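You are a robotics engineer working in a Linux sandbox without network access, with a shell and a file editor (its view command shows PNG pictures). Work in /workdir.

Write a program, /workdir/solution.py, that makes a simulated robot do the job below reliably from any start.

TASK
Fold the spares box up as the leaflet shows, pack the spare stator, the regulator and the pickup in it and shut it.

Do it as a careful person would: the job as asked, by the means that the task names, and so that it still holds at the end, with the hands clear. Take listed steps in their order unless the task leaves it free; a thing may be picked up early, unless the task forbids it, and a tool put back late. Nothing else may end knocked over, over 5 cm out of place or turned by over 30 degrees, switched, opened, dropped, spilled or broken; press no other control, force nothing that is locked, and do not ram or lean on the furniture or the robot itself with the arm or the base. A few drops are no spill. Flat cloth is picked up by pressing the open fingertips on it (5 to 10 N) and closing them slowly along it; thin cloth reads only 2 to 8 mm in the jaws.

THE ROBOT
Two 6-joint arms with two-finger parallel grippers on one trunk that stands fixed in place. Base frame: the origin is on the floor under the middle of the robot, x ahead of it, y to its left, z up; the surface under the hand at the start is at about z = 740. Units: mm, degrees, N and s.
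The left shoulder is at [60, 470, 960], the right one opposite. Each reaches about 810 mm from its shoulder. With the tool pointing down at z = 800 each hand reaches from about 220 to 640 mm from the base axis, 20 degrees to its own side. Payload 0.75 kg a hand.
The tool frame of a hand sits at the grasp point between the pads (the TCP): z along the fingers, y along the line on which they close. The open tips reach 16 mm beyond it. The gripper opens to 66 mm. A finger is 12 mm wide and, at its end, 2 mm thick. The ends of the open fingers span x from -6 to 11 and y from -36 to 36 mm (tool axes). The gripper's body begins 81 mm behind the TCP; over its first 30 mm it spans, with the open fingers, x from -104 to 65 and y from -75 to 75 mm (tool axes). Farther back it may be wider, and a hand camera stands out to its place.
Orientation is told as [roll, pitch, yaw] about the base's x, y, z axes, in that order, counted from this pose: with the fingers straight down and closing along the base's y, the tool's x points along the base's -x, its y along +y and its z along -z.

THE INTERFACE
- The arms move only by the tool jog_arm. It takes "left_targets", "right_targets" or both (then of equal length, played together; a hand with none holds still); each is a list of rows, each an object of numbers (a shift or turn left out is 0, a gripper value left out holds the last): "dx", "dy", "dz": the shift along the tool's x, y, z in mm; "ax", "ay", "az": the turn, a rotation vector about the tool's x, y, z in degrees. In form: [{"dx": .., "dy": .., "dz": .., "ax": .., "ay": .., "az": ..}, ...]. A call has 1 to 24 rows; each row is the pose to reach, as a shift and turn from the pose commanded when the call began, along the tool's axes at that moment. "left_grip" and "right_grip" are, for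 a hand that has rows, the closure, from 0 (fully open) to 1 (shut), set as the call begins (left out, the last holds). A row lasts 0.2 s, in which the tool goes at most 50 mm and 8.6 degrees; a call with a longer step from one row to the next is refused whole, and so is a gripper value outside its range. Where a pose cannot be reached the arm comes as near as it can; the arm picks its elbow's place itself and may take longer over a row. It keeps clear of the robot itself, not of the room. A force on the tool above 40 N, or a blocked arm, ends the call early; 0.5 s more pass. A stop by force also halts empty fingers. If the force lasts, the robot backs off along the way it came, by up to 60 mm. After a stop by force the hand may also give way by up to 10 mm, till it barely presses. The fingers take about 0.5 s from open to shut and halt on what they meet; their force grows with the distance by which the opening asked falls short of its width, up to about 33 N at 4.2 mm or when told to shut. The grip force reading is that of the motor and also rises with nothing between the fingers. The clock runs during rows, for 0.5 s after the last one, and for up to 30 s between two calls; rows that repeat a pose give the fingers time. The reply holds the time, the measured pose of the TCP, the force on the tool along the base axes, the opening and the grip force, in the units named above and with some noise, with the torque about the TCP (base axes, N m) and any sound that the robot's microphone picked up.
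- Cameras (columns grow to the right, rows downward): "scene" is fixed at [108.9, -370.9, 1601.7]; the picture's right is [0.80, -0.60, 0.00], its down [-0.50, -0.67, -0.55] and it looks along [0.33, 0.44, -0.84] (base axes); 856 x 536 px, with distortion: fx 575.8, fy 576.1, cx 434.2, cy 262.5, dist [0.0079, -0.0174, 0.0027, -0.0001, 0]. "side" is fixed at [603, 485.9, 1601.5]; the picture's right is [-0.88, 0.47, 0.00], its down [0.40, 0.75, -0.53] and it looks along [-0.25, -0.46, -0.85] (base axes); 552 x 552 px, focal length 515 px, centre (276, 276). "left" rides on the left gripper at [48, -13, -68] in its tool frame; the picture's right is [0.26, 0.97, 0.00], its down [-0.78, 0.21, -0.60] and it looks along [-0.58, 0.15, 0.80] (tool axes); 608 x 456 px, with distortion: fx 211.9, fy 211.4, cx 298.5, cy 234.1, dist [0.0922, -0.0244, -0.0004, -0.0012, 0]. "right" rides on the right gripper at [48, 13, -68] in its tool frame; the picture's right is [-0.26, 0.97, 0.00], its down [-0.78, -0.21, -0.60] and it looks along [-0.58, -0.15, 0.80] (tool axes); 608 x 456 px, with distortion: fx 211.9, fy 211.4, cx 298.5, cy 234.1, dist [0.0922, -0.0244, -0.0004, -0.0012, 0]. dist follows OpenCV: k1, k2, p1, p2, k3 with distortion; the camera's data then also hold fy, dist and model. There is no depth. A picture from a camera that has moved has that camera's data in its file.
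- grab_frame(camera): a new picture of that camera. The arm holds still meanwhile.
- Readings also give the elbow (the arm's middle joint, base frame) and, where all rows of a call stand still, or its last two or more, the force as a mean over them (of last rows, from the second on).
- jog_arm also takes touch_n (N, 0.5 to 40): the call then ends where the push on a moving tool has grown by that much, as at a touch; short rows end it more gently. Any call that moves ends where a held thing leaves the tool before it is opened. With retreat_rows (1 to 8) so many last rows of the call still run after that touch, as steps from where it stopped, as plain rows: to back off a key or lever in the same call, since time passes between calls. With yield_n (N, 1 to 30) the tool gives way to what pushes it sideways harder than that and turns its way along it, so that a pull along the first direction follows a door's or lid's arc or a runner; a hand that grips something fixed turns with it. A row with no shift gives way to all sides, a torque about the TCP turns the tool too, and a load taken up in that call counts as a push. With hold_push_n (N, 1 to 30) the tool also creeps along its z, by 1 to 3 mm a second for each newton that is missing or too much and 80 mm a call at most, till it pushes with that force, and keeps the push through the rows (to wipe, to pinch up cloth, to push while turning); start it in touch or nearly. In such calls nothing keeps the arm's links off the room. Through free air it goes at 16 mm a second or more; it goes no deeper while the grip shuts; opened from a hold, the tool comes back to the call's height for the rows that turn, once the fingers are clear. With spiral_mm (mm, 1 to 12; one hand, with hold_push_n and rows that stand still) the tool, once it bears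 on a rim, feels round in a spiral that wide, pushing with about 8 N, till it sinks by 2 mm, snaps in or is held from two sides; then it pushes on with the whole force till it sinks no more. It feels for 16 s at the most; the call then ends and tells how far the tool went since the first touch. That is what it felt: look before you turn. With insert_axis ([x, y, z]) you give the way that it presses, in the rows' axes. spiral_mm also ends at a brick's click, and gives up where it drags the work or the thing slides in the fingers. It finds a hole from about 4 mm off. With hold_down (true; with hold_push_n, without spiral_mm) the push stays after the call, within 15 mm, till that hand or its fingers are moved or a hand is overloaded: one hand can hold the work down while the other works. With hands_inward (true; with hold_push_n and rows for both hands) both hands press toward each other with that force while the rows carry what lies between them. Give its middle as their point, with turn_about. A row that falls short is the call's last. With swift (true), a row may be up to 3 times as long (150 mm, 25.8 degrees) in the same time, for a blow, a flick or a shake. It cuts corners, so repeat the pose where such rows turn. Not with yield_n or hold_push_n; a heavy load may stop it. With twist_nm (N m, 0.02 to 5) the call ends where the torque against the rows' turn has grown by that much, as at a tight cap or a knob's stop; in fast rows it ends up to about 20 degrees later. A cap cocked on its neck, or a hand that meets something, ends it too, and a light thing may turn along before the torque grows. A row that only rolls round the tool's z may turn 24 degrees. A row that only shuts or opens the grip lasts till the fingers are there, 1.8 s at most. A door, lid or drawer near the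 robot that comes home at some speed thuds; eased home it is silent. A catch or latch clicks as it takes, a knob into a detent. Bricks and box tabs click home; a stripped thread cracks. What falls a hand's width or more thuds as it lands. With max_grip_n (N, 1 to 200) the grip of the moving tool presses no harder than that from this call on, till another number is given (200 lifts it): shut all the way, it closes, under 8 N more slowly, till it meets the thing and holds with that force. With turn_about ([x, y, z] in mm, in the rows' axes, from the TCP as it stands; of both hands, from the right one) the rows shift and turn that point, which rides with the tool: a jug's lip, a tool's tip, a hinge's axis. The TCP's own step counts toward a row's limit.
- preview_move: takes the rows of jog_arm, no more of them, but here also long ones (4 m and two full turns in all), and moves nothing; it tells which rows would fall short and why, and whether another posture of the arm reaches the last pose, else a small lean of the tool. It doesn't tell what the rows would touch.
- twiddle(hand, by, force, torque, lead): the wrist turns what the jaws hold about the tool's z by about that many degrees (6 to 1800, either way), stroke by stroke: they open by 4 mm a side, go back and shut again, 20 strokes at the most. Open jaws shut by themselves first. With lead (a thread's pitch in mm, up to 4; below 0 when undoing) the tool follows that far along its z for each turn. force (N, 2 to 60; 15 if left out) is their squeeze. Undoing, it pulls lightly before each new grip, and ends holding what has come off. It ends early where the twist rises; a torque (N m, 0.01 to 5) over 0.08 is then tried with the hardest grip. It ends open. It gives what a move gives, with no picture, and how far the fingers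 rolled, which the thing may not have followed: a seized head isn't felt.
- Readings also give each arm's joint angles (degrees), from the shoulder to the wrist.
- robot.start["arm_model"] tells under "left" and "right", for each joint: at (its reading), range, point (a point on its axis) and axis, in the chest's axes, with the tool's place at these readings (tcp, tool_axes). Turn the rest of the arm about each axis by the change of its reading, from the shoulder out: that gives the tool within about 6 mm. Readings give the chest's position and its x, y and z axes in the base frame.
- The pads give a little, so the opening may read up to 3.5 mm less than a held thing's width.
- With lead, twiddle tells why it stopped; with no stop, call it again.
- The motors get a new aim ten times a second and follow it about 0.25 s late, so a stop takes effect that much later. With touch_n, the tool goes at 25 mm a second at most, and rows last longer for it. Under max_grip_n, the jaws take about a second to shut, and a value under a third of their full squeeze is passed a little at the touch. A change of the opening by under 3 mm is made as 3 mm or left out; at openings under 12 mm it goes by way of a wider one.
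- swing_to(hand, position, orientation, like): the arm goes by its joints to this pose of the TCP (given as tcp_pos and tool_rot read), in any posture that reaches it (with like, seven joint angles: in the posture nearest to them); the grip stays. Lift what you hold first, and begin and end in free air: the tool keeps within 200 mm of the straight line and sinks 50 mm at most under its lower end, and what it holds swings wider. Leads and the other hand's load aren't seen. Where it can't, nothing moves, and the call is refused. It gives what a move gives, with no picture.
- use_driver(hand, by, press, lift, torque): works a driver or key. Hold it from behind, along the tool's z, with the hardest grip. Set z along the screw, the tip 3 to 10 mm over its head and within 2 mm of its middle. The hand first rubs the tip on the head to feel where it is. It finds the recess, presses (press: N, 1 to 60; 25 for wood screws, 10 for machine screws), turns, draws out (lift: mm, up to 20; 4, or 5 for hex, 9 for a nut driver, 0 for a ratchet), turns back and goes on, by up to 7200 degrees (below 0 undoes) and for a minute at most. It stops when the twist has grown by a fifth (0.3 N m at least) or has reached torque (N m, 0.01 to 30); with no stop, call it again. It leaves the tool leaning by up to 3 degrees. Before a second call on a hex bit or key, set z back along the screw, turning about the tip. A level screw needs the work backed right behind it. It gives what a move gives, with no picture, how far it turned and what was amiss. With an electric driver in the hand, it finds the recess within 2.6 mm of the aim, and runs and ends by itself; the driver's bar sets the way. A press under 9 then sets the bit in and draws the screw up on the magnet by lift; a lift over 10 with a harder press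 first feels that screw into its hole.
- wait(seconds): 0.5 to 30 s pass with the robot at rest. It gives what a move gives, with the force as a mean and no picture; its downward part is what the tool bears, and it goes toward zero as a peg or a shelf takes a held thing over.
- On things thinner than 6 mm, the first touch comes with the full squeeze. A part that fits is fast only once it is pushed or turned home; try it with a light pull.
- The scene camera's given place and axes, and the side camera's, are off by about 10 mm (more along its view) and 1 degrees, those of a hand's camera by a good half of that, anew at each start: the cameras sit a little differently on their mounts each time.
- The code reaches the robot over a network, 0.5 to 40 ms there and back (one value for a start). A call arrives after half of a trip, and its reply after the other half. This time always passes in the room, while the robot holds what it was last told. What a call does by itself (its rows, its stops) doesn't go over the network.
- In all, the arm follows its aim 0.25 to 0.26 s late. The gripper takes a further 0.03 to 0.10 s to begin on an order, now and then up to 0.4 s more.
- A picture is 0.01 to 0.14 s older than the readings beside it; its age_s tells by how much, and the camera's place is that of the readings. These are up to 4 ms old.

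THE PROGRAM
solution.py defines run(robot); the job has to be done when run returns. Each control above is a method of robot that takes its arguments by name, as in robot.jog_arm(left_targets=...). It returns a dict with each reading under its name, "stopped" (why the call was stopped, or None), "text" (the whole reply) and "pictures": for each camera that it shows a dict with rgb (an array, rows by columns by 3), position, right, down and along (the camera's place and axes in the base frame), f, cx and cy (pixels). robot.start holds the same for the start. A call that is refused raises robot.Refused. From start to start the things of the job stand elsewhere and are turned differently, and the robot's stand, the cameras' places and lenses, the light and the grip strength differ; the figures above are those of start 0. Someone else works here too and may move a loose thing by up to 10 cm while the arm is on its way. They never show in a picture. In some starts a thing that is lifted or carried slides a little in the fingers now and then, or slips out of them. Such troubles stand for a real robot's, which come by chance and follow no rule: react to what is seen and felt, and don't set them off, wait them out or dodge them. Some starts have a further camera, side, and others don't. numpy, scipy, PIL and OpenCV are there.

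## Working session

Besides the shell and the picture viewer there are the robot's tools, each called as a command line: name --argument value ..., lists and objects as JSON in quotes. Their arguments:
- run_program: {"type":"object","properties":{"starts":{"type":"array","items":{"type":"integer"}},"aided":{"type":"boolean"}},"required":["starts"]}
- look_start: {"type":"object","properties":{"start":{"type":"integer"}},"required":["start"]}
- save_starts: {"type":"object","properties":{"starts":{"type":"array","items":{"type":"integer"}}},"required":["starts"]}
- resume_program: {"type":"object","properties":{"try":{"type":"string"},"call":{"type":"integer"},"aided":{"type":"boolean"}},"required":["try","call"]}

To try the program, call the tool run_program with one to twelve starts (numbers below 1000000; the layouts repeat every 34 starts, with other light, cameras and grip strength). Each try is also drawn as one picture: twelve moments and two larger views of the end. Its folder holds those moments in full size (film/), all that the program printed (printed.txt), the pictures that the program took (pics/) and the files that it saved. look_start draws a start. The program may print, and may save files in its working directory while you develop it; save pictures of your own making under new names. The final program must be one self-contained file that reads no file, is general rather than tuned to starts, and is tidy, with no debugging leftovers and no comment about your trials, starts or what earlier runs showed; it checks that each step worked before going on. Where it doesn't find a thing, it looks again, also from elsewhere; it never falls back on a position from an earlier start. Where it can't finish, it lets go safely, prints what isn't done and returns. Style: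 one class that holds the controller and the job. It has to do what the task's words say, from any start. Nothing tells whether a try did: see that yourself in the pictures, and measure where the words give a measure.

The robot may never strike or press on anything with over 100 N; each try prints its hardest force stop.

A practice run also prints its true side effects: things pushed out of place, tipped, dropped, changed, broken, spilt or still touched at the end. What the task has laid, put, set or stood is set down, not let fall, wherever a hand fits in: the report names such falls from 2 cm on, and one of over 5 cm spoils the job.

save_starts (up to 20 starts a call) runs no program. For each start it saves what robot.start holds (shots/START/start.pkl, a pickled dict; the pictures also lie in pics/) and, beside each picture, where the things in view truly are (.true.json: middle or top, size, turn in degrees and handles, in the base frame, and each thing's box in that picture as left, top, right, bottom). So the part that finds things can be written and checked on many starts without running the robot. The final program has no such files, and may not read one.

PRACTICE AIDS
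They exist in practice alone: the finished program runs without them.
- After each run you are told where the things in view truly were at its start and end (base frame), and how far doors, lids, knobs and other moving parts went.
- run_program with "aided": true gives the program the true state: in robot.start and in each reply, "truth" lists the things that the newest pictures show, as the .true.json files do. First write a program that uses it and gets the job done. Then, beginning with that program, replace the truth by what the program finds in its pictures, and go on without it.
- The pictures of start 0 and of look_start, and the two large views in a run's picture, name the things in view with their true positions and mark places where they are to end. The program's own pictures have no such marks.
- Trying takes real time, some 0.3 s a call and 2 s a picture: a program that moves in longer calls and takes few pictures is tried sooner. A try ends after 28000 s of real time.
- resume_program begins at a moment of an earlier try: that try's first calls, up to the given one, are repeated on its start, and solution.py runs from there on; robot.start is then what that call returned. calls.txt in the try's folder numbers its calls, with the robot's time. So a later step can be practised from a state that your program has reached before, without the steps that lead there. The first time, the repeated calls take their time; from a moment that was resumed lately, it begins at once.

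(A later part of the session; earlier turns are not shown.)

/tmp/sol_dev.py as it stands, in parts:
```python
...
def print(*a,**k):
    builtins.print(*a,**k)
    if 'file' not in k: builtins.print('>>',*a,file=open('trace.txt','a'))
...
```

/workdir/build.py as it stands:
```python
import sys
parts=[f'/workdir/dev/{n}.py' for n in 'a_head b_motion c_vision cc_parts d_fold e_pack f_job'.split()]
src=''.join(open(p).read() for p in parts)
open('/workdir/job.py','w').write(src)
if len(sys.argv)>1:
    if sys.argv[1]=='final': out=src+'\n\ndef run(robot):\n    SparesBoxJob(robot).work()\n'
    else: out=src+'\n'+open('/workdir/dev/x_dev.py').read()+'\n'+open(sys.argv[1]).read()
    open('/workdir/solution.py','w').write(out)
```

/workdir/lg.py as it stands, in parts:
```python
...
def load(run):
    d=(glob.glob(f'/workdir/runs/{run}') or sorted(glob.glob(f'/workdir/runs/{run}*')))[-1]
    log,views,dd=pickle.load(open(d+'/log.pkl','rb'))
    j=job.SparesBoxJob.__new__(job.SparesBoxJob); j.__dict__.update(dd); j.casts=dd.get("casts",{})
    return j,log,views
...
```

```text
truly, at the start (base frame, mm): spares box middle [358.0, 72.0, 741.0], turned -13.0 degrees; spare stator middle [469.0, -204.0, 753.0], turned 8.0 degrees; spares box inside top [359.0, 74.0, 743.0], turned -13.0 degrees; regulator middle [348.0, -162.0, 751.0], turned -26.0 degrees; pickup middle [269.0, -272.0, 750.0], turned 32.0 degrees; spares box back wall middle [381.0, 172.0, 741.0], turned to -0.0 degrees (shut 90.0, open 0.0); spares box left side middle [239.0, 100.0, 741.0], turned to 0.0 degrees (shut 90.0, open 0.0); spares box front wall middle [335.0, -27.0, 741.0], turned to -0.0 degrees (shut 90.0, open 0.0); spares box wall top middle [329.0, -56.0, 741.0], turned to -0.0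 degrees (shut 90.0, open 0.0); spares box right side middle [477.0, 45.0, 741.0], turned to 0.0 degrees (shut 90.0, open 0.0); spares box left back ear middle [262.0, 199.0, 741.0], turned to 0.0 degrees (shut 90.0, open 0.0); spares box left front ear middle [216.0, 0.0, 741.0], turned to -0.0 degrees (shut 90.0, open 0.0); spares box inner wall middle [322.0, -83.0, 741.0], turned to -0.0 degrees (shut 90.0, open 0.0); spares box right back ear middle [500.0, 144.0, 741.0], turned to 0.0 degrees (shut 90.0, open 0.0); spares box right front ear middle [454.0, -55.0, 741.0], turned to -0.0 degrees (shut 90.0, open 0.0); spares box lid middle [403.0, 266.0, 741.0], turned to 0.0 degrees (shut 90.0, open 0.0)
truly, at the end (base frame, mm): spares box middle [392.0, -95.0, 741.0], turned 0.0 degrees; spares box inside top [392.0, -93.0, 743.0], turned 0.0 degrees; spares box wall top middle [392.0, -168.0, 793.0], turned to 79.5 degrees (shut 90.0, open 0.0); spares box front wall middle [393.0, -172.0, 767.0], turned to 89.5 degrees (shut 90.0, open 0.0); spares box lid flap middle [392.0, -160.0, 773.0], turned to 87.8 degrees (shut 90.0, open 0.0); spares box inner wall middle [392.0, -164.0, 769.0], turned to 99.6 degrees (shut 90.0, open 0.0); spares box lid middle [392.0, -88.0, 793.0], turned to 91.8 degrees (shut 90.0, open 0.0); spares box left lid wing middle [300.0, -92.0, 774.0], turned to 89.6 degrees (shut 90.0, open 0.0); spares box left side middle [295.0, -95.0, 767.0], turned to 89.9 degrees (shut 90.0, open 0.0); spares box right lid wing middle [484.0, -90.0, 774.0], turned to 89.4 degrees (shut 90.0, open 0.0); spares box right side middle [488.0, -94.0, 767.0], turned to 89.9 degrees (shut 90.0, open 0.0); spares box back wall middle [391.0, -17.0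, 767.0], turned to 87.5 degrees (shut 90.0, open 0.0); leaflet middle [659.0, 111.0, 873.0], turned -86.0 degrees; nozzle middle [410.0, -645.0, 764.0], turned 90.0 degrees; nozzle cap middle [326.0, -654.0, 757.0], turned 93.0 degrees; nozzle cap middle [260.0, -654.0, 757.0], turned 90.0 degrees
truly, parts that move: spares box back wall turns from 90 (shut) to 0 (open) degrees: -0 at the start, -2.5 to 90.5 on the way, 87.5 at the end; spares box left side turns from 90 (shut) to 0 (open) degrees: 0 at the start, 0 to 161.3 on the way, 89.9 at the end; spares box front wall turns from 90 (shut) to 0 (open) degrees: -0 at the start, -4.1 to 90.6 on the way, 89.5 at the end; spares box wall top turns from 90 (shut) to 0 (open) degrees: -0 at the start, -0.5 to 98.5 on the way, 79.5 at the end; spares box right side turns from 90 (shut) to 0 (open) degrees: 0 at the start, 0 to 161.5 on the way, 89.9 at the end; spares box left back ear turns from 90 (shut) to 0 (open) degrees: 0 at the start, -78.9 to 163.6 on the way, 89.4 at the end; spares box left front ear turns from 90 (shut) to 0 (open) degrees: -0 at the start, -78.8 to 163 on the way, 89.6 at the end; spares box inner wall turns from 90 (shut) to 0 (open) degrees: -0 at the start, -0 to 111.7 on the way, 99.6 at the end
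DONE 757

start 343: the program ran to its end; ended at 1103 s after 800 calls; force stops 0; side effects: none; picture: runs/096_start343/film.png
truly, at the start (base frame, mm): spares box middle [406.0, 130.0, 741.0], turned 35.0 degrees; spare stator middle [509.0, -146.0, 753.0], turned -3.0 degrees; spares box inside top [405.0, 131.0, 743.0], turned 35.0 degrees; regulator middle [347.0, -235.0, 751.0], turned -127.0 degrees; pickup middle [326.0, -103.0, 750.0], turned 15.0 degrees; spares box left back ear middle [248.0, 144.0, 741.0], turned to 0.0 degrees (shut 90.0, open 0.0); spares box back wall middle [348.0, 214.0, 741.0], turned to -0.0 degrees (shut 90.0, open 0.0); spares box left side middle [306.0, 60.0, 741.0], turned to 0.0 degrees (shut 90.0, open 0.0); spares box left lid wing middle [199.0, 233.0, 741.0], turned to 0.0 degrees (shut 90.0, open 0.0); spares box lid middle [293.0, 294.0, 741.0], turned to -0.0 degrees (shut 90.0, open 0.0); spares box left front ear middle [364.0, -24.0, 741.0], turned to -0.0 degrees (shut 90.0, open 0.0); spares box front wall middle [464.0, 46.0, 741.0], turned to -0.0 degrees (shut 90.0, open 0.0); spares box right back ear middle [449.0, 283.0, 741.0], turned to 0.0 degrees (shut 90.0, open 0.0); spares box right side middle [507.0, 199.0, 741.0], turned to 0.0 degrees (shut 90.0, open 0.0); spares box wall top middle [481.0, 22.0, 741.0], turned to -0.0 degrees (shut 90.0, open 0.0); spares box right lid wing middle [383.0, 360.0, 741.0], turned to 0.0 degrees (shut 90.0, open 0.0)
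truly, at the end (base frame, mm): spares box middle [390.0, -87.0, 741.0], turned 2.0 degrees; spares box inside top [390.0, -85.0, 743.0], turned 2.0 degrees; spares box wall top middle [392.0, -160.0, 793.0], turned to 80.0 degrees (shut 90.0, open 0.0); spares box front wall middle [392.0, -164.0, 767.0], turned to 89.5 degrees (shut 90.0, open 0.0); spares box lid flap middle [392.0, -152.0, 774.0], turned to 88.0 degrees (shut 90.0, open 0.0); spares box inner wall middle [392.0, -157.0, 769.0], turned to 99.1 degrees (shut 90.0, open 0.0); spares box lid middle [390.0, -80.0, 794.0], turned to 91.6 degrees (shut 90.0, open 0.0); spares box left lid wing middle [298.0, -86.0, 774.0], turned to 89.1 degrees (shut 90.0, open 0.0); spares box left side middle [293.0, -89.0, 767.0], turned to 89.9 degrees (shut 90.0, open 0.0); spares box right lid wing middle [482.0, -81.0, 774.0], turned to 89.0 degrees (shut 90.0, open 0.0); spares box right side middle [486.0, -84.0, 767.0], turned to 89.9 degrees (shut 90.0, open 0.0); spares box back wall middle [388.0, -9.0, 767.0], turned to 87.4 degrees (shut 90.0, open 0.0); nozzle cap middle [376.0, -604.0, 757.0], turned 93.0 degrees; nozzle cap middle [310.0, -604.0, 757.0], turned 90.0 degrees; nozzle middle [460.0, -595.0, 764.0], turned 90.0 degrees; nozzle middle [460.0, -645.0, 764.0], turned 90.0 degrees
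truly, parts that move: spares box left back ear turns from 90 (shut) to 0 (open) degrees: 0 at the start, -78.9 to 163.3 on the way, 89.4 at the end; spares box back wall turns from 90 (shut) to 0 (open) degrees: -0 at the start, -3.7 to 90.5 on the way, 87.4 at the end; spares box left side turns from 90 (shut) to 0 (open) degrees: 0 at the start, 0 to 161.7 on the way, 89.9 at the end; spares box left lid wing turns from 90 (shut) to 0 (open) degrees: 0 at the start, 0 to 172 on the way, 89.1 at the end; spares box lid turns from 90 (shut) to 0 (open) degrees: -0 at the start, -0.4 to 92.5 on the way, 91.6 at the end; spares box left front ear turns from 90 (shut) to 0 (open) degrees: -0 at the start, -78.9 to 163.4 on the way, 89.6 at the end; spares box front wall turns from 90 (shut) to 0 (open) degrees: -0 at the start, -2.3 to 90.6 on the way, 89.5 at the end; spares box right back ear turns from 90 (shut) to 0 (open) degrees: 0 at the start, -78.1 to 164.7 on the way, 89.4 at the end
DONE 800

start 344: the program ran to its end; ended at 1108 s after 778 calls; force stops 0; side effects: none; picture: runs/096_start344/film.png
truly, at the start (base frame, mm): spares box middle [413.0, 64.0, 741.0], turned 14.0 degrees; spare stator middle [529.0, -360.0, 753.0], turned -163.0 degrees; spares box inside top [413.0, 65.0, 743.0], turned 14.0 degrees; regulator middle [338.0, -348.0, 751.0], turned -132.0 degrees; pickup middle [296.0, -166.0, 750.0], turned 2.0 degrees; spares box left side middle [295.0, 33.0, 741.0], turned to 0.0 degrees (shut 90.0, open 0.0); spares box left front ear middle [321.0, -66.0, 741.0], turned to -0.0 degrees (shut 90.0, open 0.0); spares box front wall middle [439.0, -36.0, 741.0], turned to -0.0 degrees (shut 90.0, open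 0.0); spares box wall top middle [446.0, -64.0, 741.0], turned to -0.0 degrees (shut 90.0, open 0.0); spares box left back ear middle [270.0, 132.0, 741.0], turned to 0.0 degrees (shut 90.0, open 0.0); spares box inner wall middle [453.0, -91.0, 741.0], turned to -0.0 degrees (shut 90.0, open 0.0); spares box back wall middle [388.0, 163.0, 741.0], turned to -0.0 degrees (shut 90.0, open 0.0); spares box right side middle [532.0, 94.0, 741.0], turned to 0.0 degrees (shut 90.0, open 0.0); spares box right front ear middle [557.0, -6.0, 741.0], turned to -0.0 degrees (shut 90.0, open 0.0); spares box right back ear middle [507.0, 192.0, 741.0], turned to 0.0 degrees (shut 90.0, open 0.0); spares box left lid wing middle [255.0, 232.0, 741.0], turned to 0.0 degrees (shut 90.0, open 0.0)
truly, at the end (base frame, mm): spares box middle [390.0, -89.0, 741.0], turned 0.0 degrees; spares box inside top [390.0, -87.0, 743.0], turned 0.0 degrees; spares box wall top middle [391.0, -162.0, 793.0], turned to 79.9 degrees (shut 90.0, open 0.0); spares box front wall middle [391.0, -166.0, 767.0], turned to 89.5 degrees (shut 90.0, open 0.0); spares box lid flap middle [391.0, -154.0, 776.0], turned to 88.6 degrees (shut 90.0, open 0.0); spares box inner wall middle [391.0, -159.0, 769.0], turned to 99.2 degrees (shut 90.0, open 0.0); spares box lid middle [390.0, -82.0, 795.0], turned to 90.8 degrees (shut 90.0, open 0.0); spares box left lid wing middle [298.0, -86.0, 775.0], turned to 88.8 degrees (shut 90.0, open 0.0); spares box left side middle [294.0, -90.0, 767.0], turned to 89.8 degrees (shut 90.0, open 0.0); spares box right lid wing middle [482.0, -85.0, 775.0], turned to 89.8 degrees (shut 90.0, open 0.0); spares box right side middle [487.0, -88.0, 767.0], turned to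 89.7 degrees (shut 90.0, open 0.0); spares box back wall middle [390.0, -11.0, 767.0], turned to 87.4 degrees (shut 90.0, open 0.0); nozzle cap middle [376.0, -704.0, 757.0], turned 93.0 degrees; nozzle cap middle [310.0, -704.0, 757.0], turned 90.0 degrees; nozzle middle [460.0, -695.0, 764.0], turned 90.0 degrees
truly, parts that move: spares box left side turns from 90 (shut) to 0 (open) degrees: 0 at the start, 0 to 161.7 on the way, 89.8 at the end; spares box left front ear turns from 90 (shut) to 0 (open) degrees: -0 at the start, -78.9 to 163.7 on the way, 89.6 at the end; spares box front wall turns from 90 (shut) to 0 (open) degrees: -0 at the start, -2.6 to 90.6 on the way, 89.5 at the end; spares box wall top turns from 90 (shut) to 0 (open) degrees: -0 at the start, -0.6 to 98.4 on the way, 79.9 at the end; spares box left back ear turns from 90 (shut) to 0 (open) degrees: 0 at the start, -78.9 to 163.7 on the way, 89.4 at the end; spares box inner wall turns from 90 (shut) to 0 (open) degrees: -0 at the start, -0 to 108.6 on the way, 99.2 at the end; spares box back wall turns from 90 (shut) to 0 (open) degrees: -0 at the start, -3.2 to 90.5 on the way, 87.4 at the end; spares box right side turns from 90 (shut) to 0 (open) degrees: 0 at the start, 0 to 161.4 on the way, 89.7 at the end
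Trying to move the pickup out of the way: the jaws missed the pickup.
DONE 778

start 345: the program ran to its end; ended at 1045 s after 742 calls; force stops 1, the hardest at 40 N; side effects: none; picture: runs/096_start345/film.png
truly, at the start (base frame, mm): spares box middle [319.0, 71.0, 741.0], turned 8.0 degrees; spare stator middle [540.0, -284.0, 753.0], turned 108.0 degrees; spares box inside top [318.0, 73.0, 743.0], turned 8.0 degrees; regulator middle [420.0, -217.0, 751.0], turned -24.0 degrees; pickup middle [379.0, -342.0, 750.0], turned 74.0 degrees; spares box front wall middle [332.0, -31.0, 741.0], turned to -0.0 degrees (shut 90.0, open 0.0); spares box wall top middle [336.0, -59.0, 741.0], turned to -0.0 degrees (shut 90.0, open 0.0); spares box left side middle [198.0, 55.0, 741.0], turned to -0.0 degrees (shut 90.0, open 0.0); spares box left front ear middle [211.0, -47.0, 741.0], turned to -0.0 degrees (shut 90.0, open 0.0); spares box inner wall middle [340.0, -87.0, 741.0], turned to -0.0 degrees (shut 90.0, open 0.0); spares box back wall middle [305.0, 172.0, 741.0], turned to -0.0 degrees (shut 90.0, open 0.0); spares box right side middle [440.0, 87.0, 741.0], turned to 0.0 degrees (shut 90.0, open 0.0); spares box right front ear middle [453.0, -15.0, 741.0], turned to -0.0 degrees (shut 90.0, open 0.0); spares box left back ear middle [184.0, 156.0, 741.0], turned to 0.0 degrees (shut 90.0, open 0.0); spares box right back ear middle [426.0, 188.0, 741.0], turned to 0.0 degrees (shut 90.0, open 0.0); nozzle middle [410.0, -645.0, 764.0], turned 90.0 degrees
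truly, at the end (base frame, mm): spares box middle [389.0, -85.0, 741.0], turned 2.0 degrees; spares box inside top [389.0, -83.0, 743.0], turned 2.0 degrees; spares box wall top middle [392.0, -158.0, 793.0], turned to 79.6 degrees (shut 90.0, open 0.0); spares box front wall middle [392.0, -162.0, 767.0], turned to 89.5 degrees (shut 90.0, open 0.0); spares box inner wall middle [392.0, -154.0, 769.0], turned to 99.4 degrees (shut 90.0, open 0.0); spares box lid flap middle [391.0, -150.0, 771.0], turned to 87.1 degrees (shut 90.0, open 0.0); spares box lid middle [389.0, -78.0, 792.0], turned to 92.6 degrees (shut 90.0, open 0.0); spares box left lid wing middle [297.0, -84.0, 773.0], turned to 88.2 degrees (shut 90.0, open 0.0); spares box left side middle [293.0, -88.0, 767.0], turned to 89.9 degrees (shut 90.0, open 0.0); spares box right lid wing middle [481.0, -78.0, 773.0], turned to 89.0 degrees (shut 90.0, open 0.0); spares box right side middle [486.0, -82.0, 767.0], turned to 89.8 degrees (shut 90.0, open 0.0); spares box left back ear middle [319.0, -14.0, 767.0], turned to 89.5 degrees (shut 90.0, open 0.0); spares box back wall middle [387.0, -7.0, 767.0], turned to 87.5 degrees (shut 90.0, open 0.0); nozzle middle [410.0, -645.0, 764.0], turned 90.0 degrees; leaflet middle [723.0, 219.0, 873.0], turned -89.0 degrees; nozzle cap middle [326.0, -654.0, 757.0], turned 93.0 degrees
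truly, parts that move: spares box front wall turns from 90 (shut) to 0 (open) degrees: -0 at the start, -2.2 to 90.6 on the way, 89.5 at the end; spares box wall top turns from 90 (shut) to 0 (open) degrees: -0 at the start, -0.6 to 98.4 on the way, 79.6 at the end; spares box left side turns from 90 (shut) to 0 (open) degrees: -0 at the start, -0 to 161.6 on the way, 89.9 at the end; spares box left front ear turns from 90 (shut) to 0 (open) degrees: -0 at the start, -78.9 to 162.8 on the way, 89.6 at the end; spares box inner wall turns from 90 (shut) to 0 (open) degrees: -0 at the start, -0.1 to 110.8 on the way, 99.4 at the end; spares box back wall turns from 90 (shut) to 0 (open) degrees: -0 at the start, -2.3 to 90.5 on the way, 87.5 at the end; spares box right side turns from 90 (shut) to 0 (open) degrees: 0 at the start, 0 to 161.2 on the way, 89.8 at the end; spares box right front ear turns from 90 (shut) to 0 (open) degrees: -0 at the start, -78.9 to 163.2 on the way, 89.6 at the end
Trying to fold the lid's flap and wings: stopped in row 2 (right hand): the force on the tool passed its limit at 40 N (the readings are from after the stop); the commanded pose is now the measured one.
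DONE 742

start 346: the program ran to its end; ended at 1089 s after 782 calls; force stops 0; side effects: none; picture: runs/096_start346/film.png
truly, at the start (base frame, mm): spares box middle [326.0, 153.0, 741.0], turned -13.0 degrees; spare stator middle [498.0, -229.0, 753.0], turned 180.0 degrees; spares box inside top [327.0, 155.0, 743.0], turned -13.0 degrees; regulator middle [517.0, -107.0, 751.0], turned -11.0 degrees; pickup middle [288.0, -97.0, 750.0], turned -65.0 degrees; nozzle middle [410.0, -695.0, 764.0], turned 90.0 degrees; spare tube middle [329.0, -623.0, 751.0], turned 93.0 degrees; nozzle middle [410.0, -645.0, 764.0], turned 90.0 degrees; spare tube middle [260.0, -623.0, 751.0], turned 90.0 degrees; nozzle middle [410.0, -595.0, 764.0], turned 90.0 degrees; nozzle cap middle [326.0, -554.0, 757.0], turned 93.0 degrees; nozzle cap middle [260.0, -554.0, 757.0], turned 90.0 degrees; nozzle middle [410.0, -545.0, 764.0], turned 90.0 degrees; primer brush middle [561.0, -636.0, 745.0], turned -179.0 degrees; spares box left side middle [207.0, 181.0, 741.0], turned to 0.0 degrees (shut 90.0, open 0.0); spares box front wall middle [304.0, 54.0, 741.0], turned to -0.0 degrees (shut 90.0, open 0.0)
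truly, at the end (base frame, mm): spares box middle [400.0, -85.0, 741.0], turned 1.0 degrees; spares box inside top [400.0, -83.0, 743.0], turned 1.0 degrees; spares box wall top middle [402.0, -158.0, 793.0], turned to 80.1 degrees (shut 90.0, open 0.0); spares box front wall middle [402.0, -162.0, 767.0], turned to 89.5 degrees (shut 90.0, open 0.0); spares box inner wall middle [401.0, -155.0, 769.0], turned to 99.0 degrees (shut 90.0, open 0.0); spares box lid flap middle [401.0, -150.0, 773.0], turned to 87.7 degrees (shut 90.0, open 0.0); spares box lid middle [400.0, -78.0, 793.0], turned to 92.0 degrees (shut 90.0, open 0.0); spares box left lid wing middle [308.0, -83.0, 774.0], turned to 88.8 degrees (shut 90.0, open 0.0); spares box left side middle [303.0, -87.0, 767.0], turned to 89.5 degrees (shut 90.0, open 0.0); nozzle middle [410.0, -545.0, 764.0], turned 90.0 degrees; spares box right lid wing middle [492.0, -79.0, 774.0], turned to 88.9 degrees (shut 90.0, open 0.0); spares box right side middle [497.0, -83.0, 767.0], turned to 89.5 degrees (shut 90.0, open 0.0); nozzle cap middle [326.0, -554.0, 757.0], turned 93.0 degrees; leaflet middle [663.0, 272.0, 873.0], turned -89.0 degrees; nozzle cap middle [260.0, -554.0, 757.0], turned 90.0 degrees; spares box back wall middle [398.0, -7.0, 767.0], turned to 87.5 degrees (shut 90.0, open 0.0)
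truly, parts that move: spares box left side turns from 90 (shut) to 0 (open) degrees: 0 at the start, 0 to 161.6 on the way, 89.5 at the end; spares box front wall turns from 90 (shut) to 0 (open) degrees: -0 at the start, -2.4 to 90.6 on the way, 89.5 at the end; spares box left front ear turns from 90 (shut) to 0 (open) degrees: -0 at the start, -78.9 to 163.3 on the way, 89.6 at the end; spares box wall top turns from 90 (shut) to 0 (open) degrees: -0 at the start, -0.6 to 98.5 on the way, 80.1 at the end; spares box inner wall turns from 90 (shut) to 0 (open) degrees: -0 at the start, -0 to 107.1 on the way, 99 at the end; spares box back wall turns from 90 (shut) to 0 (open) degrees: -0 at the start, -3.1 to 90.5 on the way, 87.5 at the end; spares box left back ear turns from 90 (shut) to 0 (open) degrees: 0 at the start, -78.9 to 164 on the way, 89.4 at the end; spares box lid turns from 90 (shut) to 0 (open) degrees: 0 at the start, -0.5 to 92.3 on the way, 92 at the end
DONE 782

start 347: the program ran to its end; ended at 1099 s after 780 calls; force stops 0; side effects: none; picture: runs/096_start347/film.png
truly, at the start (base frame, mm): spares box middle [334.0, 145.0, 741.0], turned -15.0 degrees; spare stator middle [537.0, -98.0, 753.0], turned 32.0 degrees; spares box inside top [334.0, 146.0, 743.0], turned -15.0 degrees; regulator middle [285.0, -112.0, 751.0], turned 88.0 degrees; pickup middle [372.0, -123.0, 750.0], turned -140.0 degrees; spares box front wall middle [308.0, 46.0, 741.0], turned to -0.0 degrees (shut 90.0, open 0.0); spares box back wall middle [359.0, 244.0, 741.0], turned to -0.0 degrees (shut 90.0, open 0.0); spares box right side middle [452.0, 114.0, 741.0], turned to 0.0 degrees (shut 90.0, open 0.0); spares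 box wall top middle [301.0, 18.0, 741.0], turned to -0.0 degrees (shut 90.0, open 0.0); spares box left side middle [215.0, 175.0, 741.0], turned to 0.0 degrees (shut 90.0, open 0.0); spares box inner wall middle [294.0, -10.0, 741.0], turned to -0.0 degrees (shut 90.0, open 0.0); spares box right front ear middle [426.0, 15.0, 741.0], turned to -0.0 degrees (shut 90.0, open 0.0); spares box left front ear middle [190.0, 76.0, 741.0], turned to -0.0 degrees (shut 90.0, open 0.0); spares box right back ear middle [477.0, 213.0, 741.0], turned to 0.0 degrees (shut 90.0, open 0.0); spares box left back ear middle [241.0, 274.0, 741.0], turned to 0.0 degrees (shut 90.0, open 0.0); spares box lid middle [384.0, 338.0, 741.0], turned to 0.0 degrees (shut 90.0, open 0.0)
truly, at the end (base frame, mm): spares box middle [387.0, -86.0, 741.0], turned 2.0 degrees; spares box inside top [387.0, -84.0, 743.0], turned 2.0 degrees; spares box wall top middle [390.0, -159.0, 793.0], turned to 80.4 degrees (shut 90.0, open 0.0); spares box front wall middle [390.0, -162.0, 767.0], turned to 89.5 degrees (shut 90.0, open 0.0); spares box inner wall middle [390.0, -155.0, 769.0], turned to 98.7 degrees (shut 90.0, open 0.0); spares box lid flap middle [389.0, -151.0, 772.0], turned to 87.6 degrees (shut 90.0, open 0.0); spares box lid middle [387.0, -78.0, 793.0], turned to 92.1 degrees (shut 90.0, open 0.0); spares box left lid wing middle [295.0, -85.0, 774.0], turned to 88.0 degrees (shut 90.0, open 0.0); spares box left side middle [291.0, -89.0, 767.0], turned to 89.7 degrees (shut 90.0, open 0.0); nozzle middle [410.0, -545.0, 764.0], turned 90.0 degrees; spares box right lid wing middle [480.0, -79.0, 774.0], turned to 89.1 degrees (shut 90.0, open 0.0); spares box right side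 middle [484.0, -83.0, 767.0], turned to 89.8 degrees (shut 90.0, open 0.0); nozzle cap middle [326.0, -554.0, 757.0], turned 93.0 degrees; nozzle cap middle [260.0, -554.0, 757.0], turned 90.0 degrees; leaflet middle [674.0, 287.0, 873.0], turned -78.0 degrees; spares box back wall middle [385.0, -8.0, 767.0], turned to 87.5 degrees (shut 90.0, open 0.0)
truly, parts that move: spares box front wall turns from 90 (shut) to 0 (open) degrees: -0 at the start, -2.8 to 90.6 on the way, 89.5 at the end; spares box back wall turns from 90 (shut) to 0 (open) degrees: -0 at the start, -4.7 to 90.5 on the way, 87.5 at the end; spares box right side turns from 90 (shut) to 0 (open) degrees: 0 at the start, 0 to 161.4 on the way, 89.8 at the end; spares box wall top turns from 90 (shut) to 0 (open) degrees: -0 at the start, -0.7 to 98.5 on the way, 80.4 at the end; spares box left side turns from 90 (shut) to 0 (open) degrees: 0 at the start, 0 to 161.1 on the way, 89.7 at the end; spares box inner wall turns from 90 (shut) to 0 (open) degrees: -0 at the start, -0 to 108.6 on the way, 98.7 at the end; spares box right front ear turns from 90 (shut) to 0 (open) degrees: -0 at the start, -78.8 to 162.2 on the way, 89.6 at the end; spares box left front ear turns from 90 (shut) to 0 (open) degrees: -0 at the start, -78.4 to 164.2 on the way, 89.6 at the end
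DONE 780
```

```bash
cd /workdir; cat > t59.py <<'E'
import pickle,glob,numpy as np,sys
for d in sorted(glob.glob(f'runs/{sys.argv[1]}*')):
    t=pickle.load(open(d+'/ck_19.pkl','rb'))['truth']; b=t['spares box']; a=np.radians(b['yaw']); o=[]
    for k in('spare stator','regulator','pickup'):
        c=np.array(t[k]['centre'])-b['centre']; o.append(f"{k[-6:]} ({c[0]*np.cos(a)+c[1]*np.sin(a):.0f},{-c[0]*np.sin(a)+c[1]*np.cos(a):.0f},{c[2]:.0f}) tilt {t[k]['tilt']}")
    print(d[-3:],*o)
E
python3 t59.py 096; for r in 096_start336 096_start345; do echo == $r; grep -B5 "^[0-9]* *# .*passed its limit" runs/$r/trace.txt | cut -c1-170 | head -6; done
```

```text
336 stator (-38,0,15) tilt 0 ulator (42,14,13) tilt 0 pickup (43,-39,12) tilt 0
337 stator (-40,2,15) tilt 0 ulator (43,14,13) tilt 0 pickup (41,-39,12) tilt 0
338 stator (-40,1,15) tilt 0 ulator (47,13,13) tilt 0 pickup (44,-38,12) tilt 0
339 stator (-40,-0,15) tilt 0 ulator (46,14,13) tilt 0 pickup (43,-37,12) tilt 0
340 stator (-40,-0,15) tilt 0 ulator (45,13,13) tilt 0 pickup (43,-39,12) tilt 0
341 stator (-41,0,15) tilt 0 ulator (45,11,13) tilt 0 pickup (43,-42,12) tilt 0
342 stator (-41,1,15) tilt 0 ulator (42,13,13) tilt 0 pickup (43,-39,12) tilt 0
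343 stator (-38,2,15) tilt 0 ulator (44,13,13) tilt 0 pickup (44,-42,12) tilt 0
344 stator (-41,1,15) tilt 0 ulator (45,15,13) tilt 0 pickup (41,-40,12) tilt 0
345 stator (-38,2,15) tilt 0 ulator (46,13,13) tilt 0 pickup (43,-39,12) tilt 0
346 stator (-40,2,15) tilt 0 ulator (45,16,13) tilt 0 pickup (40,-37,12) tilt 0
347 stator (-39,-2,15) tilt 0 ulator (44,12,13) tilt 0 pickup (43,-40,12) tilt 0
== 096_start336
291    fold_ear:1136<turn_in:1616 r tip [  58.5 -136.6   97.9] miss [ 1.  -1.6  0.9] F [ 3.  4. -1.] w 35.9
295 L turn_in:1617<attempt:1738  4 545 0.61 [339.4  23.3   0.2] [336.0, 23.0] 1.0 front ear+=88/87 side+=91/90
295 ===== 10 turn the ears in ('front ear-',) 433.3 57:09
297    bear:972<drag:1004 l tip [ -3.6 150.9   5.6] miss [ 0.1 -0.7  0.1] F [ 3. -5.  7.] w 65.8
298    bear:975<drag:1004 l tip [ -3.5 151.2   5.7] miss [ 0.1 -1.   0. ] F [ 2. -8. 16.] w 65.5
299    # ['stops so far: 1, the hardest at 40 N', 'stopped in row 6 (left hand): the force on the tool passed its limit at 40 N (the readings are from after the stop); th
== 096_start345
459 L fold_flap:1580<fold_lid_edge:1656  4 670 0.77 [336.9 -80.8   0.1] [336.0, -80.0] 1.0 wing+=14/16
460    bear:972<fold_flap:1577 r tip [-22.3 171.3   6.3] miss [-0.   0.2  0.2] F [-4. -3. 26.] w 66.0
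464    raise_flap:1084<fold_flap:1582 l tip [109.5 203.8   7.2] miss [-1.4 -1.2  0. ] F [-2.  1.  2.] w 66.0
465    raise_flap:1085<fold_flap:1582 l tip [ 98.9 203.5   8.2] miss [ 1.2 -0.9 -1. ] F [ 8.  0. -1.] w 66.0
466    raise_flap:1088<fold_flap:1582 l tip [ 64.3 200.9  35.5] miss [ 3.1 -0.8 -1.4] F [ 6. -0. -1.] w 66.0
467    # ['stops so far: 1, the hardest at 40 N', 'stopped in row 2 (right hand): the force on the tool passed its limit at 40 N (the readings are from after the stop); t
```

View /workdir/runs/096_start345/film.png

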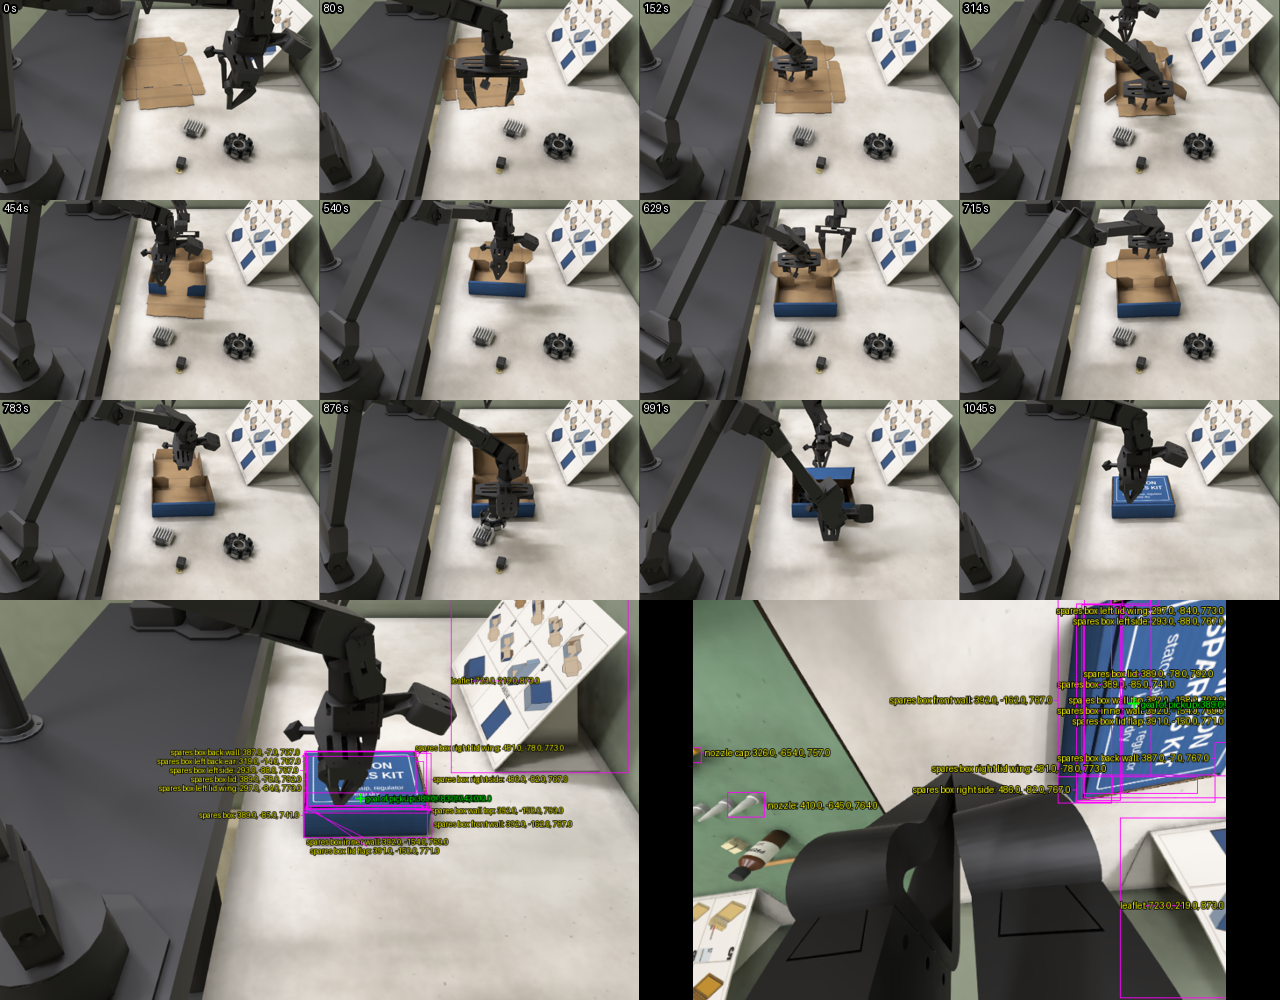

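```bash
cd /workdir && cp -r dev old/dev_096 && python3 build.py final && wc -l solution.py && awk 'length>120' solution.py | wc -l; python3 -m pyflakes solution.py 2>&1 | head; grep -n "truth\|pickle\|open(\|print(" solution.py; tail -8 solution.py; cat dev/c_vision.py
```

```text
1774 solution.py
0
python3.13: No module named pyflakes
1740:                print(f"Trying to {what}: {trouble}.")
1764:            print("The box is folded, packed and shut.")
1770:            print(f"Not done: I couldn't {what}, and left the steps after that.")
                with contextlib.suppress(self.Setback, self.robot.Refused):
                    self.let_go()
                    break
            print(f"Not done: I couldn't {what}, and left the steps after that.")


def run(robot):
    SparesBoxJob(robot).work()
    # ------------------------------------------------------------------ model and pictures

    def setup_model(self):
        """The estimated state: each arm's and camera's errors, the box's pose and its creases."""
        spreads = {h: [1.2, 1.2, 1.2, 2.5, 2.5, 2.5, 6, 6, 6, 0.5, 0.5, 0.5] for h in self.HANDS}
        spreads.update({c: [12, 12, 12, 0.9, 0.9, 0.9] for c in self.fixed_cameras})
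        spreads["box"] = [30, 30, 0.05, 0.02, 0.02, 8]
        spreads["creases"] = [0.05] * len(self.CREASES)
        ends = np.cumsum([len(s) for s in spreads.values()])
        self.slot = {k: np.arange(e - len(s), e) for (k, s), e in zip(spreads.items(), ends)}
        self.slot.update(zip(self.CREASES, self.slot["creases"]), place=self.slot["box"][[0, 1, 5]])
        self.state = np.zeros(ends[-1])
        self.cov = np.diag(np.concatenate(list(spreads.values())) ** 2)
        self.state[self.slot["box"][2]] = self.TABLE
        self.casts = {}  # how warm or cool each camera shows the table in its first picture
        self.faces, marks = {}, []
        for index, (name, panel) in enumerate(self.PANELS.items()):
            corners = np.array(panel[3], float)
            faces = [(0, 0, 1, self.CARD), (0, 0, -1, 0)]
            for a, b in zip(corners, np.roll(corners, -1, 0)):
                length = np.linalg.norm(b - a)
                t = (b - a) / length
                faces.append((t[1], -t[0], 0, t[1] * a[0] - t[0] * a[1]))
                if length > 9:
                    for s in np.linspace(3, length - 3, max(2, int(length / 5))):
                        marks += [(index, *(a + t * s), z, *t, 0) for z in (0, self.CARD)]
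            self.faces[name] = np.array(faces, float)
        self.marks = np.array(marks)

    def box_frame(self, state=None):
        box = (self.state if state is None else state)[self.slot["box"]]
        return box[:3].copy(), self.turn([0, 0, box[5]]) @ self.turn([box[3], box[4], 0])

    def panel_frames(self, state=None):
        """For each panel the shift and turn from the flat blank's coordinates to the base frame."""
        state = self.state if state is None else state
        frames = {"floor": self.box_frame(state)}
        for name in self.CREASES:
            parent, point, axis, _ = self.PANELS[name]
            p, R = frames[parent]
            fold = self.turn(np.r_[axis, 0] * state[self.slot[name]])
            point = np.r_[point, self.CARD / 2]
            frames[name] = p + R @ (point - fold @ point), R @ fold
        return frames

    def place_marks(self, marks, state):
        frames = list(self.panel_frames(state).values())
        index = marks[:, 0].astype(int)
        p, R = np.array([f[0] for f in frames])[index], np.array([f[1] for f in frames])[index]
        return p + np.einsum("nij,nj->ni", R, marks[:, 1:4]), np.einsum("nij,nj->ni", R, marks[:, 4:7])

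    def camera_mount(self, hand, picture):
        R = self.read_pose(hand)[1]
        axes = np.array([picture["right"], picture["down"], picture["along"]]).T
        return np.array([47.5, -12.7 if hand == "left" else 12.7, -68.0]), R.T @ axes

    @staticmethod
    def white_point(rgb, spread):
        """The colour of the brightest pixels among those that are grey within a spread."""
        light = rgb.mean(1)
        pale = np.ptp(rgb, axis=1) <= spread * (light + 1)
        if not pale.any():
            return np.full(3, light.max())
        return np.median(rgb[pale & (light >= np.percentile(light[pale], 80))], axis=0) + 1

    def prepare(self, camera, picture):
        """Adds to a picture the arm's posture and the channels in which the card stands out."""
        view = dict(picture, camera=camera)
        view["axes"] = np.array([picture["right"], picture["down"], picture["along"]], float).T
        if camera in self.HANDS:
            view["q"], view["width"] = self.joints(camera), self.reading[camera + "_width"]
        rgb = cv2.GaussianBlur(picture["rgb"].astype(np.float32), (0, 0), 0.7)
        exposed = rgb[::2, ::2][rgb[::2, ::2].mean(2) < 250]
        if camera not in self.casts:
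            red, _, blue = self.white_point(exposed, 0.42)
            self.casts[camera] = np.array([2 * red, red + blue, 2 * blue]) / (red + blue)
        white = self.white_point(exposed / self.casts[camera], 0.22) * self.casts[camera]
        white *= max(1, 0.8 * np.percentile(rgb.mean(2), 98) / white.mean())
        view["colour"] = rgb = np.minimum(rgb / white, max(1, 255 / white.max()))
        view["light"] = rgb.mean(2)
        view["warm"] = warm = (rgb[..., 0] - rgb[..., 2]) / (rgb.sum(2) + 0.12)
        view["kind"] = np.select([(warm > 0.08) & (view["light"] > 0.1), warm < -0.1,
                                  (np.abs(warm) < 0.06) & (view["light"] > 0.42)], [1, -1, 0], 2).astype(np.int8)
        return view

    def grab(self, camera):
        return self.prepare(camera, self.robot.grab_frame(camera=camera)["pictures"][camera])

    def camera_pose(self, view, state=None, jitter=np.zeros(6)):
        """Where the camera of a view truly was."""
        errors = (self.state if state is None else state)[self.slot[view["camera"]]]
        if view["camera"] not in self.HANDS:
            return view["position"] + errors[:3], self.turn(errors[3:]) @ view["axes"]
        shift, axes = self.mount[view["camera"]]
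        R = view["axes"] @ axes.T
        p, R = self.corrected(view["camera"], (view["position"] - R @ shift, R), view["q"], errors[:6])
        R = self.turn(jitter[3:]) @ R
        return p + jitter[:3] + R @ (shift + errors[6:9]), R @ self.turn(errors[9:]) @ axes

    @staticmethod
    def project(view, eye, points):
        c = (points - eye[0]) @ eye[1]
        depth = np.maximum(c[..., 2], 1e-3)
        x, y = c[..., 0] / depth, c[..., 1] / depth
        k1, k2, p1, p2, k3 = view.get("dist", np.zeros(5))
        r = np.minimum(x * x + y * y, 3.5)
        g = 1 + r * (k1 + r * (k2 + r * k3))
        return np.stack([view["f"] * (x * g + 2 * p1 * x * y + p2 * (r + 2 * x * x)) + view["cx"] - 0.5,
                         view.get("fy", view["f"]) * (y * g + p1 * (r + 2 * y * y) + 2 * p2 * x * y)
                         + view["cy"] - 0.5], -1)

    @staticmethod
    def rays(view, eye, pixels):
        K = np.array([[view["f"], 0, view["cx"] - 0.5], [0, view.get("fy", view["f"]), view["cy"] - 0.5], [0, 0, 1]])
        flat = cv2.undistortPoints(np.asarray(pixels, float).reshape(-1, 1, 2), K,
                                   np.asarray(view.get("dist", np.zeros(5)), float))[:, 0]
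        return np.c_[flat, np.ones(len(flat))] @ eye[1].T

    @staticmethod
    def sample(image, pixels, outside=0.0):
        return map_coordinates(image, [pixels[..., 1], pixels[..., 0]], order=1, cval=outside)

    def cast(self, frames, origin, rays):
        """What each ray meets first: 1 for plain card, -1 for its blue outside, 0 for nothing; and how far off."""
        label, nearest = np.zeros(len(rays)), np.full(len(rays), np.inf)
        for name, (p, R) in frames.items():
            faces = self.faces[name]
            normals = faces[:, :3] @ R.T
            slope = rays @ normals.T + 1e-12
            t = (faces[:, 3] - normals @ (origin - p)) / slope
            entry = np.where(slope < 0, t, -np.inf)
            near = entry.max(1)
            hit = (near < np.where(slope > 0, t, np.inf).min(1)) & (near > 0) & (near < nearest)
            nearest[hit] = near[hit]
            label[hit] = np.where(entry[hit].argmax(1) == 1, -1, 1)
        return label, nearest

    def find_edges(self, view, state, jitter, reach):
        """Matches the model's visible colour edges to the picture, searching up to reach mm to both sides."""
        eye = self.camera_pose(view, state, jitter)
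        points, tangents = self.place_marks(self.marks, state)
        pixel = self.project(view, eye, points)
        depth = (points - eye[0]) @ eye[1][:, 2]
        along = self.project(view, eye, points + tangents) - pixel
        size = np.linalg.norm(along, axis=1) + 1e-9
        keep = (depth > 25) & np.all((pixel > 4) & (pixel < np.array(view["warm"].shape[::-1]) - 5), 1)
        keep &= size * depth / view["f"] > 0.15
        index = np.flatnonzero(keep)
        pixel, depth = pixel[index], depth[index]
        normal = along[index, ::-1] * (1, -1) / size[index, None]
        if not len(index):
            return index, pixel, normal, depth, 0
        probes = pixel[:, None] + normal[:, None] * np.array([-3, -0.3, 0.3, 3])[:, None]
        label, far = self.cast(self.panel_frames(state), eye[0], self.rays(view, eye, probes))
        label, far = label.reshape(-1, 4), far.reshape(-1, 4)
        keep = (label[:, 0] == label[:, 1]) & (label[:, 2] == label[:, 3]) & (label[:, 1] != label[:, 2])
        keep &= far[:, 1:3].min(1) > depth - 4
        index, pixel, normal, depth, label = index[keep], pixel[keep], normal[keep], depth[keep], label[keep]
        if not len(index):
            return index, pixel, normal, depth, 0
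        limit = np.clip(reach * view["f"] / depth, 2.5, 45)[:, None]
        steps = np.arange(-np.ceil(limit.max()) - 3, np.ceil(limit.max()) + 3.1, 0.5)
        line = pixel[:, None] + normal[:, None] * steps[:, None]
        warm, light = self.sample(view["warm"], line), self.sample(view["light"], line)
        plausible = {1: (warm > 0.07) & (light > 0.1), 0: (np.abs(warm) < 0.08) & (light > 0.42), -1: warm < -0.09}
        before, after = (sum((label[:, k] == key)[:, None] & mask for key, mask in plausible.items()) for k in (1, 2))
        rise = (warm[:, 8:-4] + warm[:, 10:-2] - warm[:, 2:-10] - warm[:, 4:-8]) / 2
        steps = steps[6:-6]
        score = rise * np.sign(label[:, 2] - label[:, 1])[:, None]
        gated = score * before[:, :-12] * after[:, 12:] * (np.abs(steps) <= limit) * (1 - 0.4 * np.abs(steps) / limit)
        best = gated.argmax(1)
        peak = score[np.arange(len(best)), best][:, None]
        weight = np.clip(score - 0.6 * peak, 0, None) * (np.abs(np.arange(len(steps)) - best[:, None]) < 6)
        shift = (weight * steps).sum(1) / (weight.sum(1) + 1e-9)
        found = gated.max(1) > 0.025
        open_to_view = (light[:, len(light[0]) // 2 - 6] > 0.25) | (light[:, len(light[0]) // 2 + 6] > 0.25) | found
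        return (index[found], (pixel + normal * shift[:, None])[found], normal[found], depth[found],
                int(open_to_view.sum()))

    def fit(self, views, reaches=(12, 8, 5, 3, 2, 1.5), guess=None):
        """Refines the state on the views. Returns it with its covariance and the edges that agree."""
        n = len(self.state)
        jitters = np.tile([0.7, 0.7, 0.7, 0.25, 0.25, 0.25], len(views))
        prior = np.zeros((n + len(jitters),) * 2)
        prior[:n, :n] = np.linalg.inv(self.cov)
        prior[n:, n:] = np.diag(jitters ** -2.0)
        mean = np.r_[self.state, 0 * jitters]
        x = np.r_[self.state if guess is None else guess, 0 * jitters]
        for reach in reaches:
            terms = []
            for k, view in enumerate(views):
                own = np.arange(n + 6 * k, n + 6 * k + 6)
                index, target, normal, depth, seen = self.find_edges(view, x[:n], x[own], reach)
                terms.append((view, own, self.marks[index], target, normal, depth, seen))
            agree = np.zeros(len(self.PANELS))
            for repeat in range(2):
                info, pull = prior.copy(), prior @ (mean - x)
                for view, own, marks, target, normal, depth, _ in terms:
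                    if len(marks) < 6:
                        continue
                    eye, points = self.camera_pose(view, x[:n], x[own]), self.place_marks(marks, x[:n])[0]
                    miss = np.sum((self.project(view, eye, points) - target) * normal, 1)
                    J = np.zeros((len(miss), len(x)))
                    for j in np.r_[self.slot[view["camera"]], own, self.slot["box"], self.slot["creases"]]:
                        y = x.copy()
                        y[j] += 0.05
                        if self.slot["box"][0] <= j < n:
                            moved = self.project(view, eye, self.place_marks(marks, y[:n])[0])
                        else:
                            moved = self.project(view, self.camera_pose(view, y[:n], y[own]), points)
                        J[:, j] = (np.sum((moved - target) * normal, 1) - miss) / 0.05
                    pixels_per_mm = view["f"] / depth
                    scale = np.maximum(0.7, 0.3 * reach * pixels_per_mm)
                    weight = 1 / (1 + (miss / scale) ** 2) ** 2 / (1.0 + pixels_per_mm ** 2)
                    info += J.T @ (J * weight[:, None])
                    pull -= J.T @ (weight * miss)
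                    if repeat:
                        np.add.at(agree, marks[np.abs(miss) < np.maximum(1, pixels_per_mm), 0].astype(int), 1)
                x = x + np.linalg.solve(info, pull)
        return {"state": x[:n], "cov": np.linalg.inv(info)[:n, :n], "agree": dict(zip(self.PANELS, agree)),
                "count": agree.sum(), "share": agree.sum() / max(1, sum(t[-1] for t in terms))}

    def scan(self, views, states):
        """For each of some states, the area in square centimetres over which the views show its colours."""
        poses = [self.panel_frames(state) for state in states]
        moving = [n for n in self.PANELS if any(not np.allclose(f[n][1], poses[0][n][1])
                                                or not np.allclose(f[n][0], poses[0][n][0]) for f in poses)]
        corners = np.array([f[n][0] + f[n][1] @ (*c, 1.5) for f in poses for n in moving for c in self.PANELS[n][3]])
        scores = np.zeros(len(states))
        for view in views:
            eye = self.camera_pose(view)
            ahead = corners[(corners - eye[0]) @ eye[1][:, 2] > 20]
            if len(ahead) < 3:
                continue
            pixels, size = self.project(view, eye, ahead), np.array(view["kind"].shape[::-1]) - 1
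            low, high = np.clip(pixels.min(0), 0, size).astype(int), np.clip(pixels.max(0), 0, size).astype(int)
            step = int(np.sqrt(np.prod(high - low) / 2500)) + 1
            grid = np.mgrid[low[0]:high[0]:step, low[1]:high[1]:step].reshape(2, -1).T
            kind = view["kind"][grid[:, 1], grid[:, 0]]
            grid, kind = grid[kind != 2], kind[kind != 2]
            if len(grid) < 20:
                continue
            rays = self.rays(view, eye, grid)
            behind, limit = self.cast({n: f for n, f in poses[0].items() if n not in moving}, eye[0], rays)
            area = (step * np.median((ahead - eye[0]) @ eye[1][:, 2]) / view["f"] / 10) ** 2
            for k, frames in enumerate(poses):
                label, far = self.cast({n: frames[n] for n in moving}, eye[0], rays)
                scores[k] += area * np.sum(np.where(far < limit, label, behind) == kind)
        return scores

    def varied(self, slots, values):
        """Copies of the state with other values in some slots."""
        states = np.tile(self.state, (len(values), 1))
        states[:, np.atleast_1d(slots)] = np.reshape(values, (len(values), -1))
        return states

    def loosen(self, slots, spreads):
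        """Forgets what was known about some of the state, down to the given spreads."""
        slots = np.atleast_1d(slots)
        self.cov[slots, :] = self.cov[:, slots] = 0
        self.cov[slots, slots] = np.square(spreads)

    def table_map(self, view, xs, ys, height=0.0):
        """Pixels of a grid of points over the table."""
        points = np.stack(np.broadcast_arrays(xs[None], ys[:, None], self.TABLE + height), -1)
        return self.project(view, self.camera_pose(view), points)

    def search_box(self, views, yaws):
        """Finds the box anywhere on the table by its outline. Returns its x, y and yaw."""
        xs, ys = np.arange(-200, 1100, 5.0), np.arange(-750, 900, 5.0)
        votes = []
        for view in views:
            pixels = self.table_map(view, xs, ys)
            warm, light = self.sample(view["warm"], pixels), self.sample(view["light"], pixels)
            card = (warm > 0.1) & (light > 0.2) | (warm < -0.2)
            votes.append(np.float32(card) - ((np.abs(warm) < 0.06) & (light > 0.5)))
        eyes, best = [self.camera_pose(view)[0] for view in views], (-np.inf,)
        for state in self.varied(self.slot["box"][5], yaws):
            frames, total = self.panel_frames(state), 0
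            for eye, vote in zip(eyes, votes):
                shape, height = np.zeros((151, 151), np.uint8), eye[2] - self.TABLE
                for name, (p, R) in frames.items():
                    rays = p + np.array(self.PANELS[name][3]) @ R[:, :2].T - eye
                    corners = eye + rays * height / np.maximum(-rays[:, 2:], 0.7 * height) - frames["floor"][0]
                    cv2.fillConvexPoly(shape, np.round((corners[:, :2] / 5 + 75) * 16).astype(np.int32), 1, shift=4)
                template = 2.0 * shape - cv2.dilate(shape, np.ones((11, 11), np.uint8))
                total = total + cv2.matchTemplate(vote, template.astype(np.float32), cv2.TM_CCORR)
            _, score, _, (i, j) = cv2.minMaxLoc(total)
            best = max(best, (score, xs[i + 75], ys[j + 75], state[self.slot["box"][5]]))
        return np.array(best[1:])

    def fingertip_pixels(self, view):
        """The corners of the two open fingertips nearest to the camera, in its picture."""
        hand = view["camera"]
        dark = cv2.morphologyEx((view["light"] < 0.3).astype(np.uint8), cv2.MORPH_OPEN, np.ones((2, 2), np.uint8))
        labels = cv2.connectedComponents(dark)[1]
        found = []
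        for side in (-1, 1):
            tip, behind = self.project(view, self.mount[hand], np.array([[6, 33 * side, 16.0], [6, 46 * side, -12]]))
            x, y = behind.astype(int)
            patch = labels[y - 10:y + 25, x - 15:x + 15]
            if not patch.any():
                return None
            pixels = np.argwhere(labels == np.bincount(patch[patch > 0]).argmax())[:, ::-1]
            pixels = pixels[np.linalg.norm(pixels - tip, axis=1) < 70]
            if len(pixels) < 100:
                return None
            outward = (tip - behind) / np.linalg.norm(tip - behind) + (0, -0.9)
            found.append(pixels[np.argsort(pixels @ outward)[-2:]].mean(0))
        return np.array(found)

    def calibrate_mount(self, view):
        """Sets the camera's place on the hand from the open fingertips that it shows."""
        hand, pixels = view["camera"], self.fingertip_pixels(view)
        if pixels is None:
            return False
        half = self.reading[hand + "_width"] / 2 + 1
        tips = np.array([[7.5, -half, self.TIP], [7.5, half, self.TIP]])
        slots, (shift, axes) = self.slot[hand][6:], self.mount[hand]

        def predict(errors):
            return self.project(view, (shift + errors[:3], self.turn(errors[3:]) @ axes), tips).ravel()

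        state = self.state
        for _ in range(4):
            J = np.zeros((4, len(state)))
            J[:, slots] = np.array([predict(state[slots] + d) - predict(state[slots]) for d in np.eye(6) * 0.1]).T * 10
            miss = pixels.ravel() - predict(state[slots]) + J @ (state - self.state)
            spread = J @ self.cov @ J.T + np.eye(4)
            gain = self.cov @ J.T @ np.linalg.inv(spread)
            state = self.state + gain @ miss
        if miss @ np.linalg.solve(spread, miss) > 30:
            return False
        self.state, self.cov = state, self.cov - gain @ J @ self.cov
        return True
```

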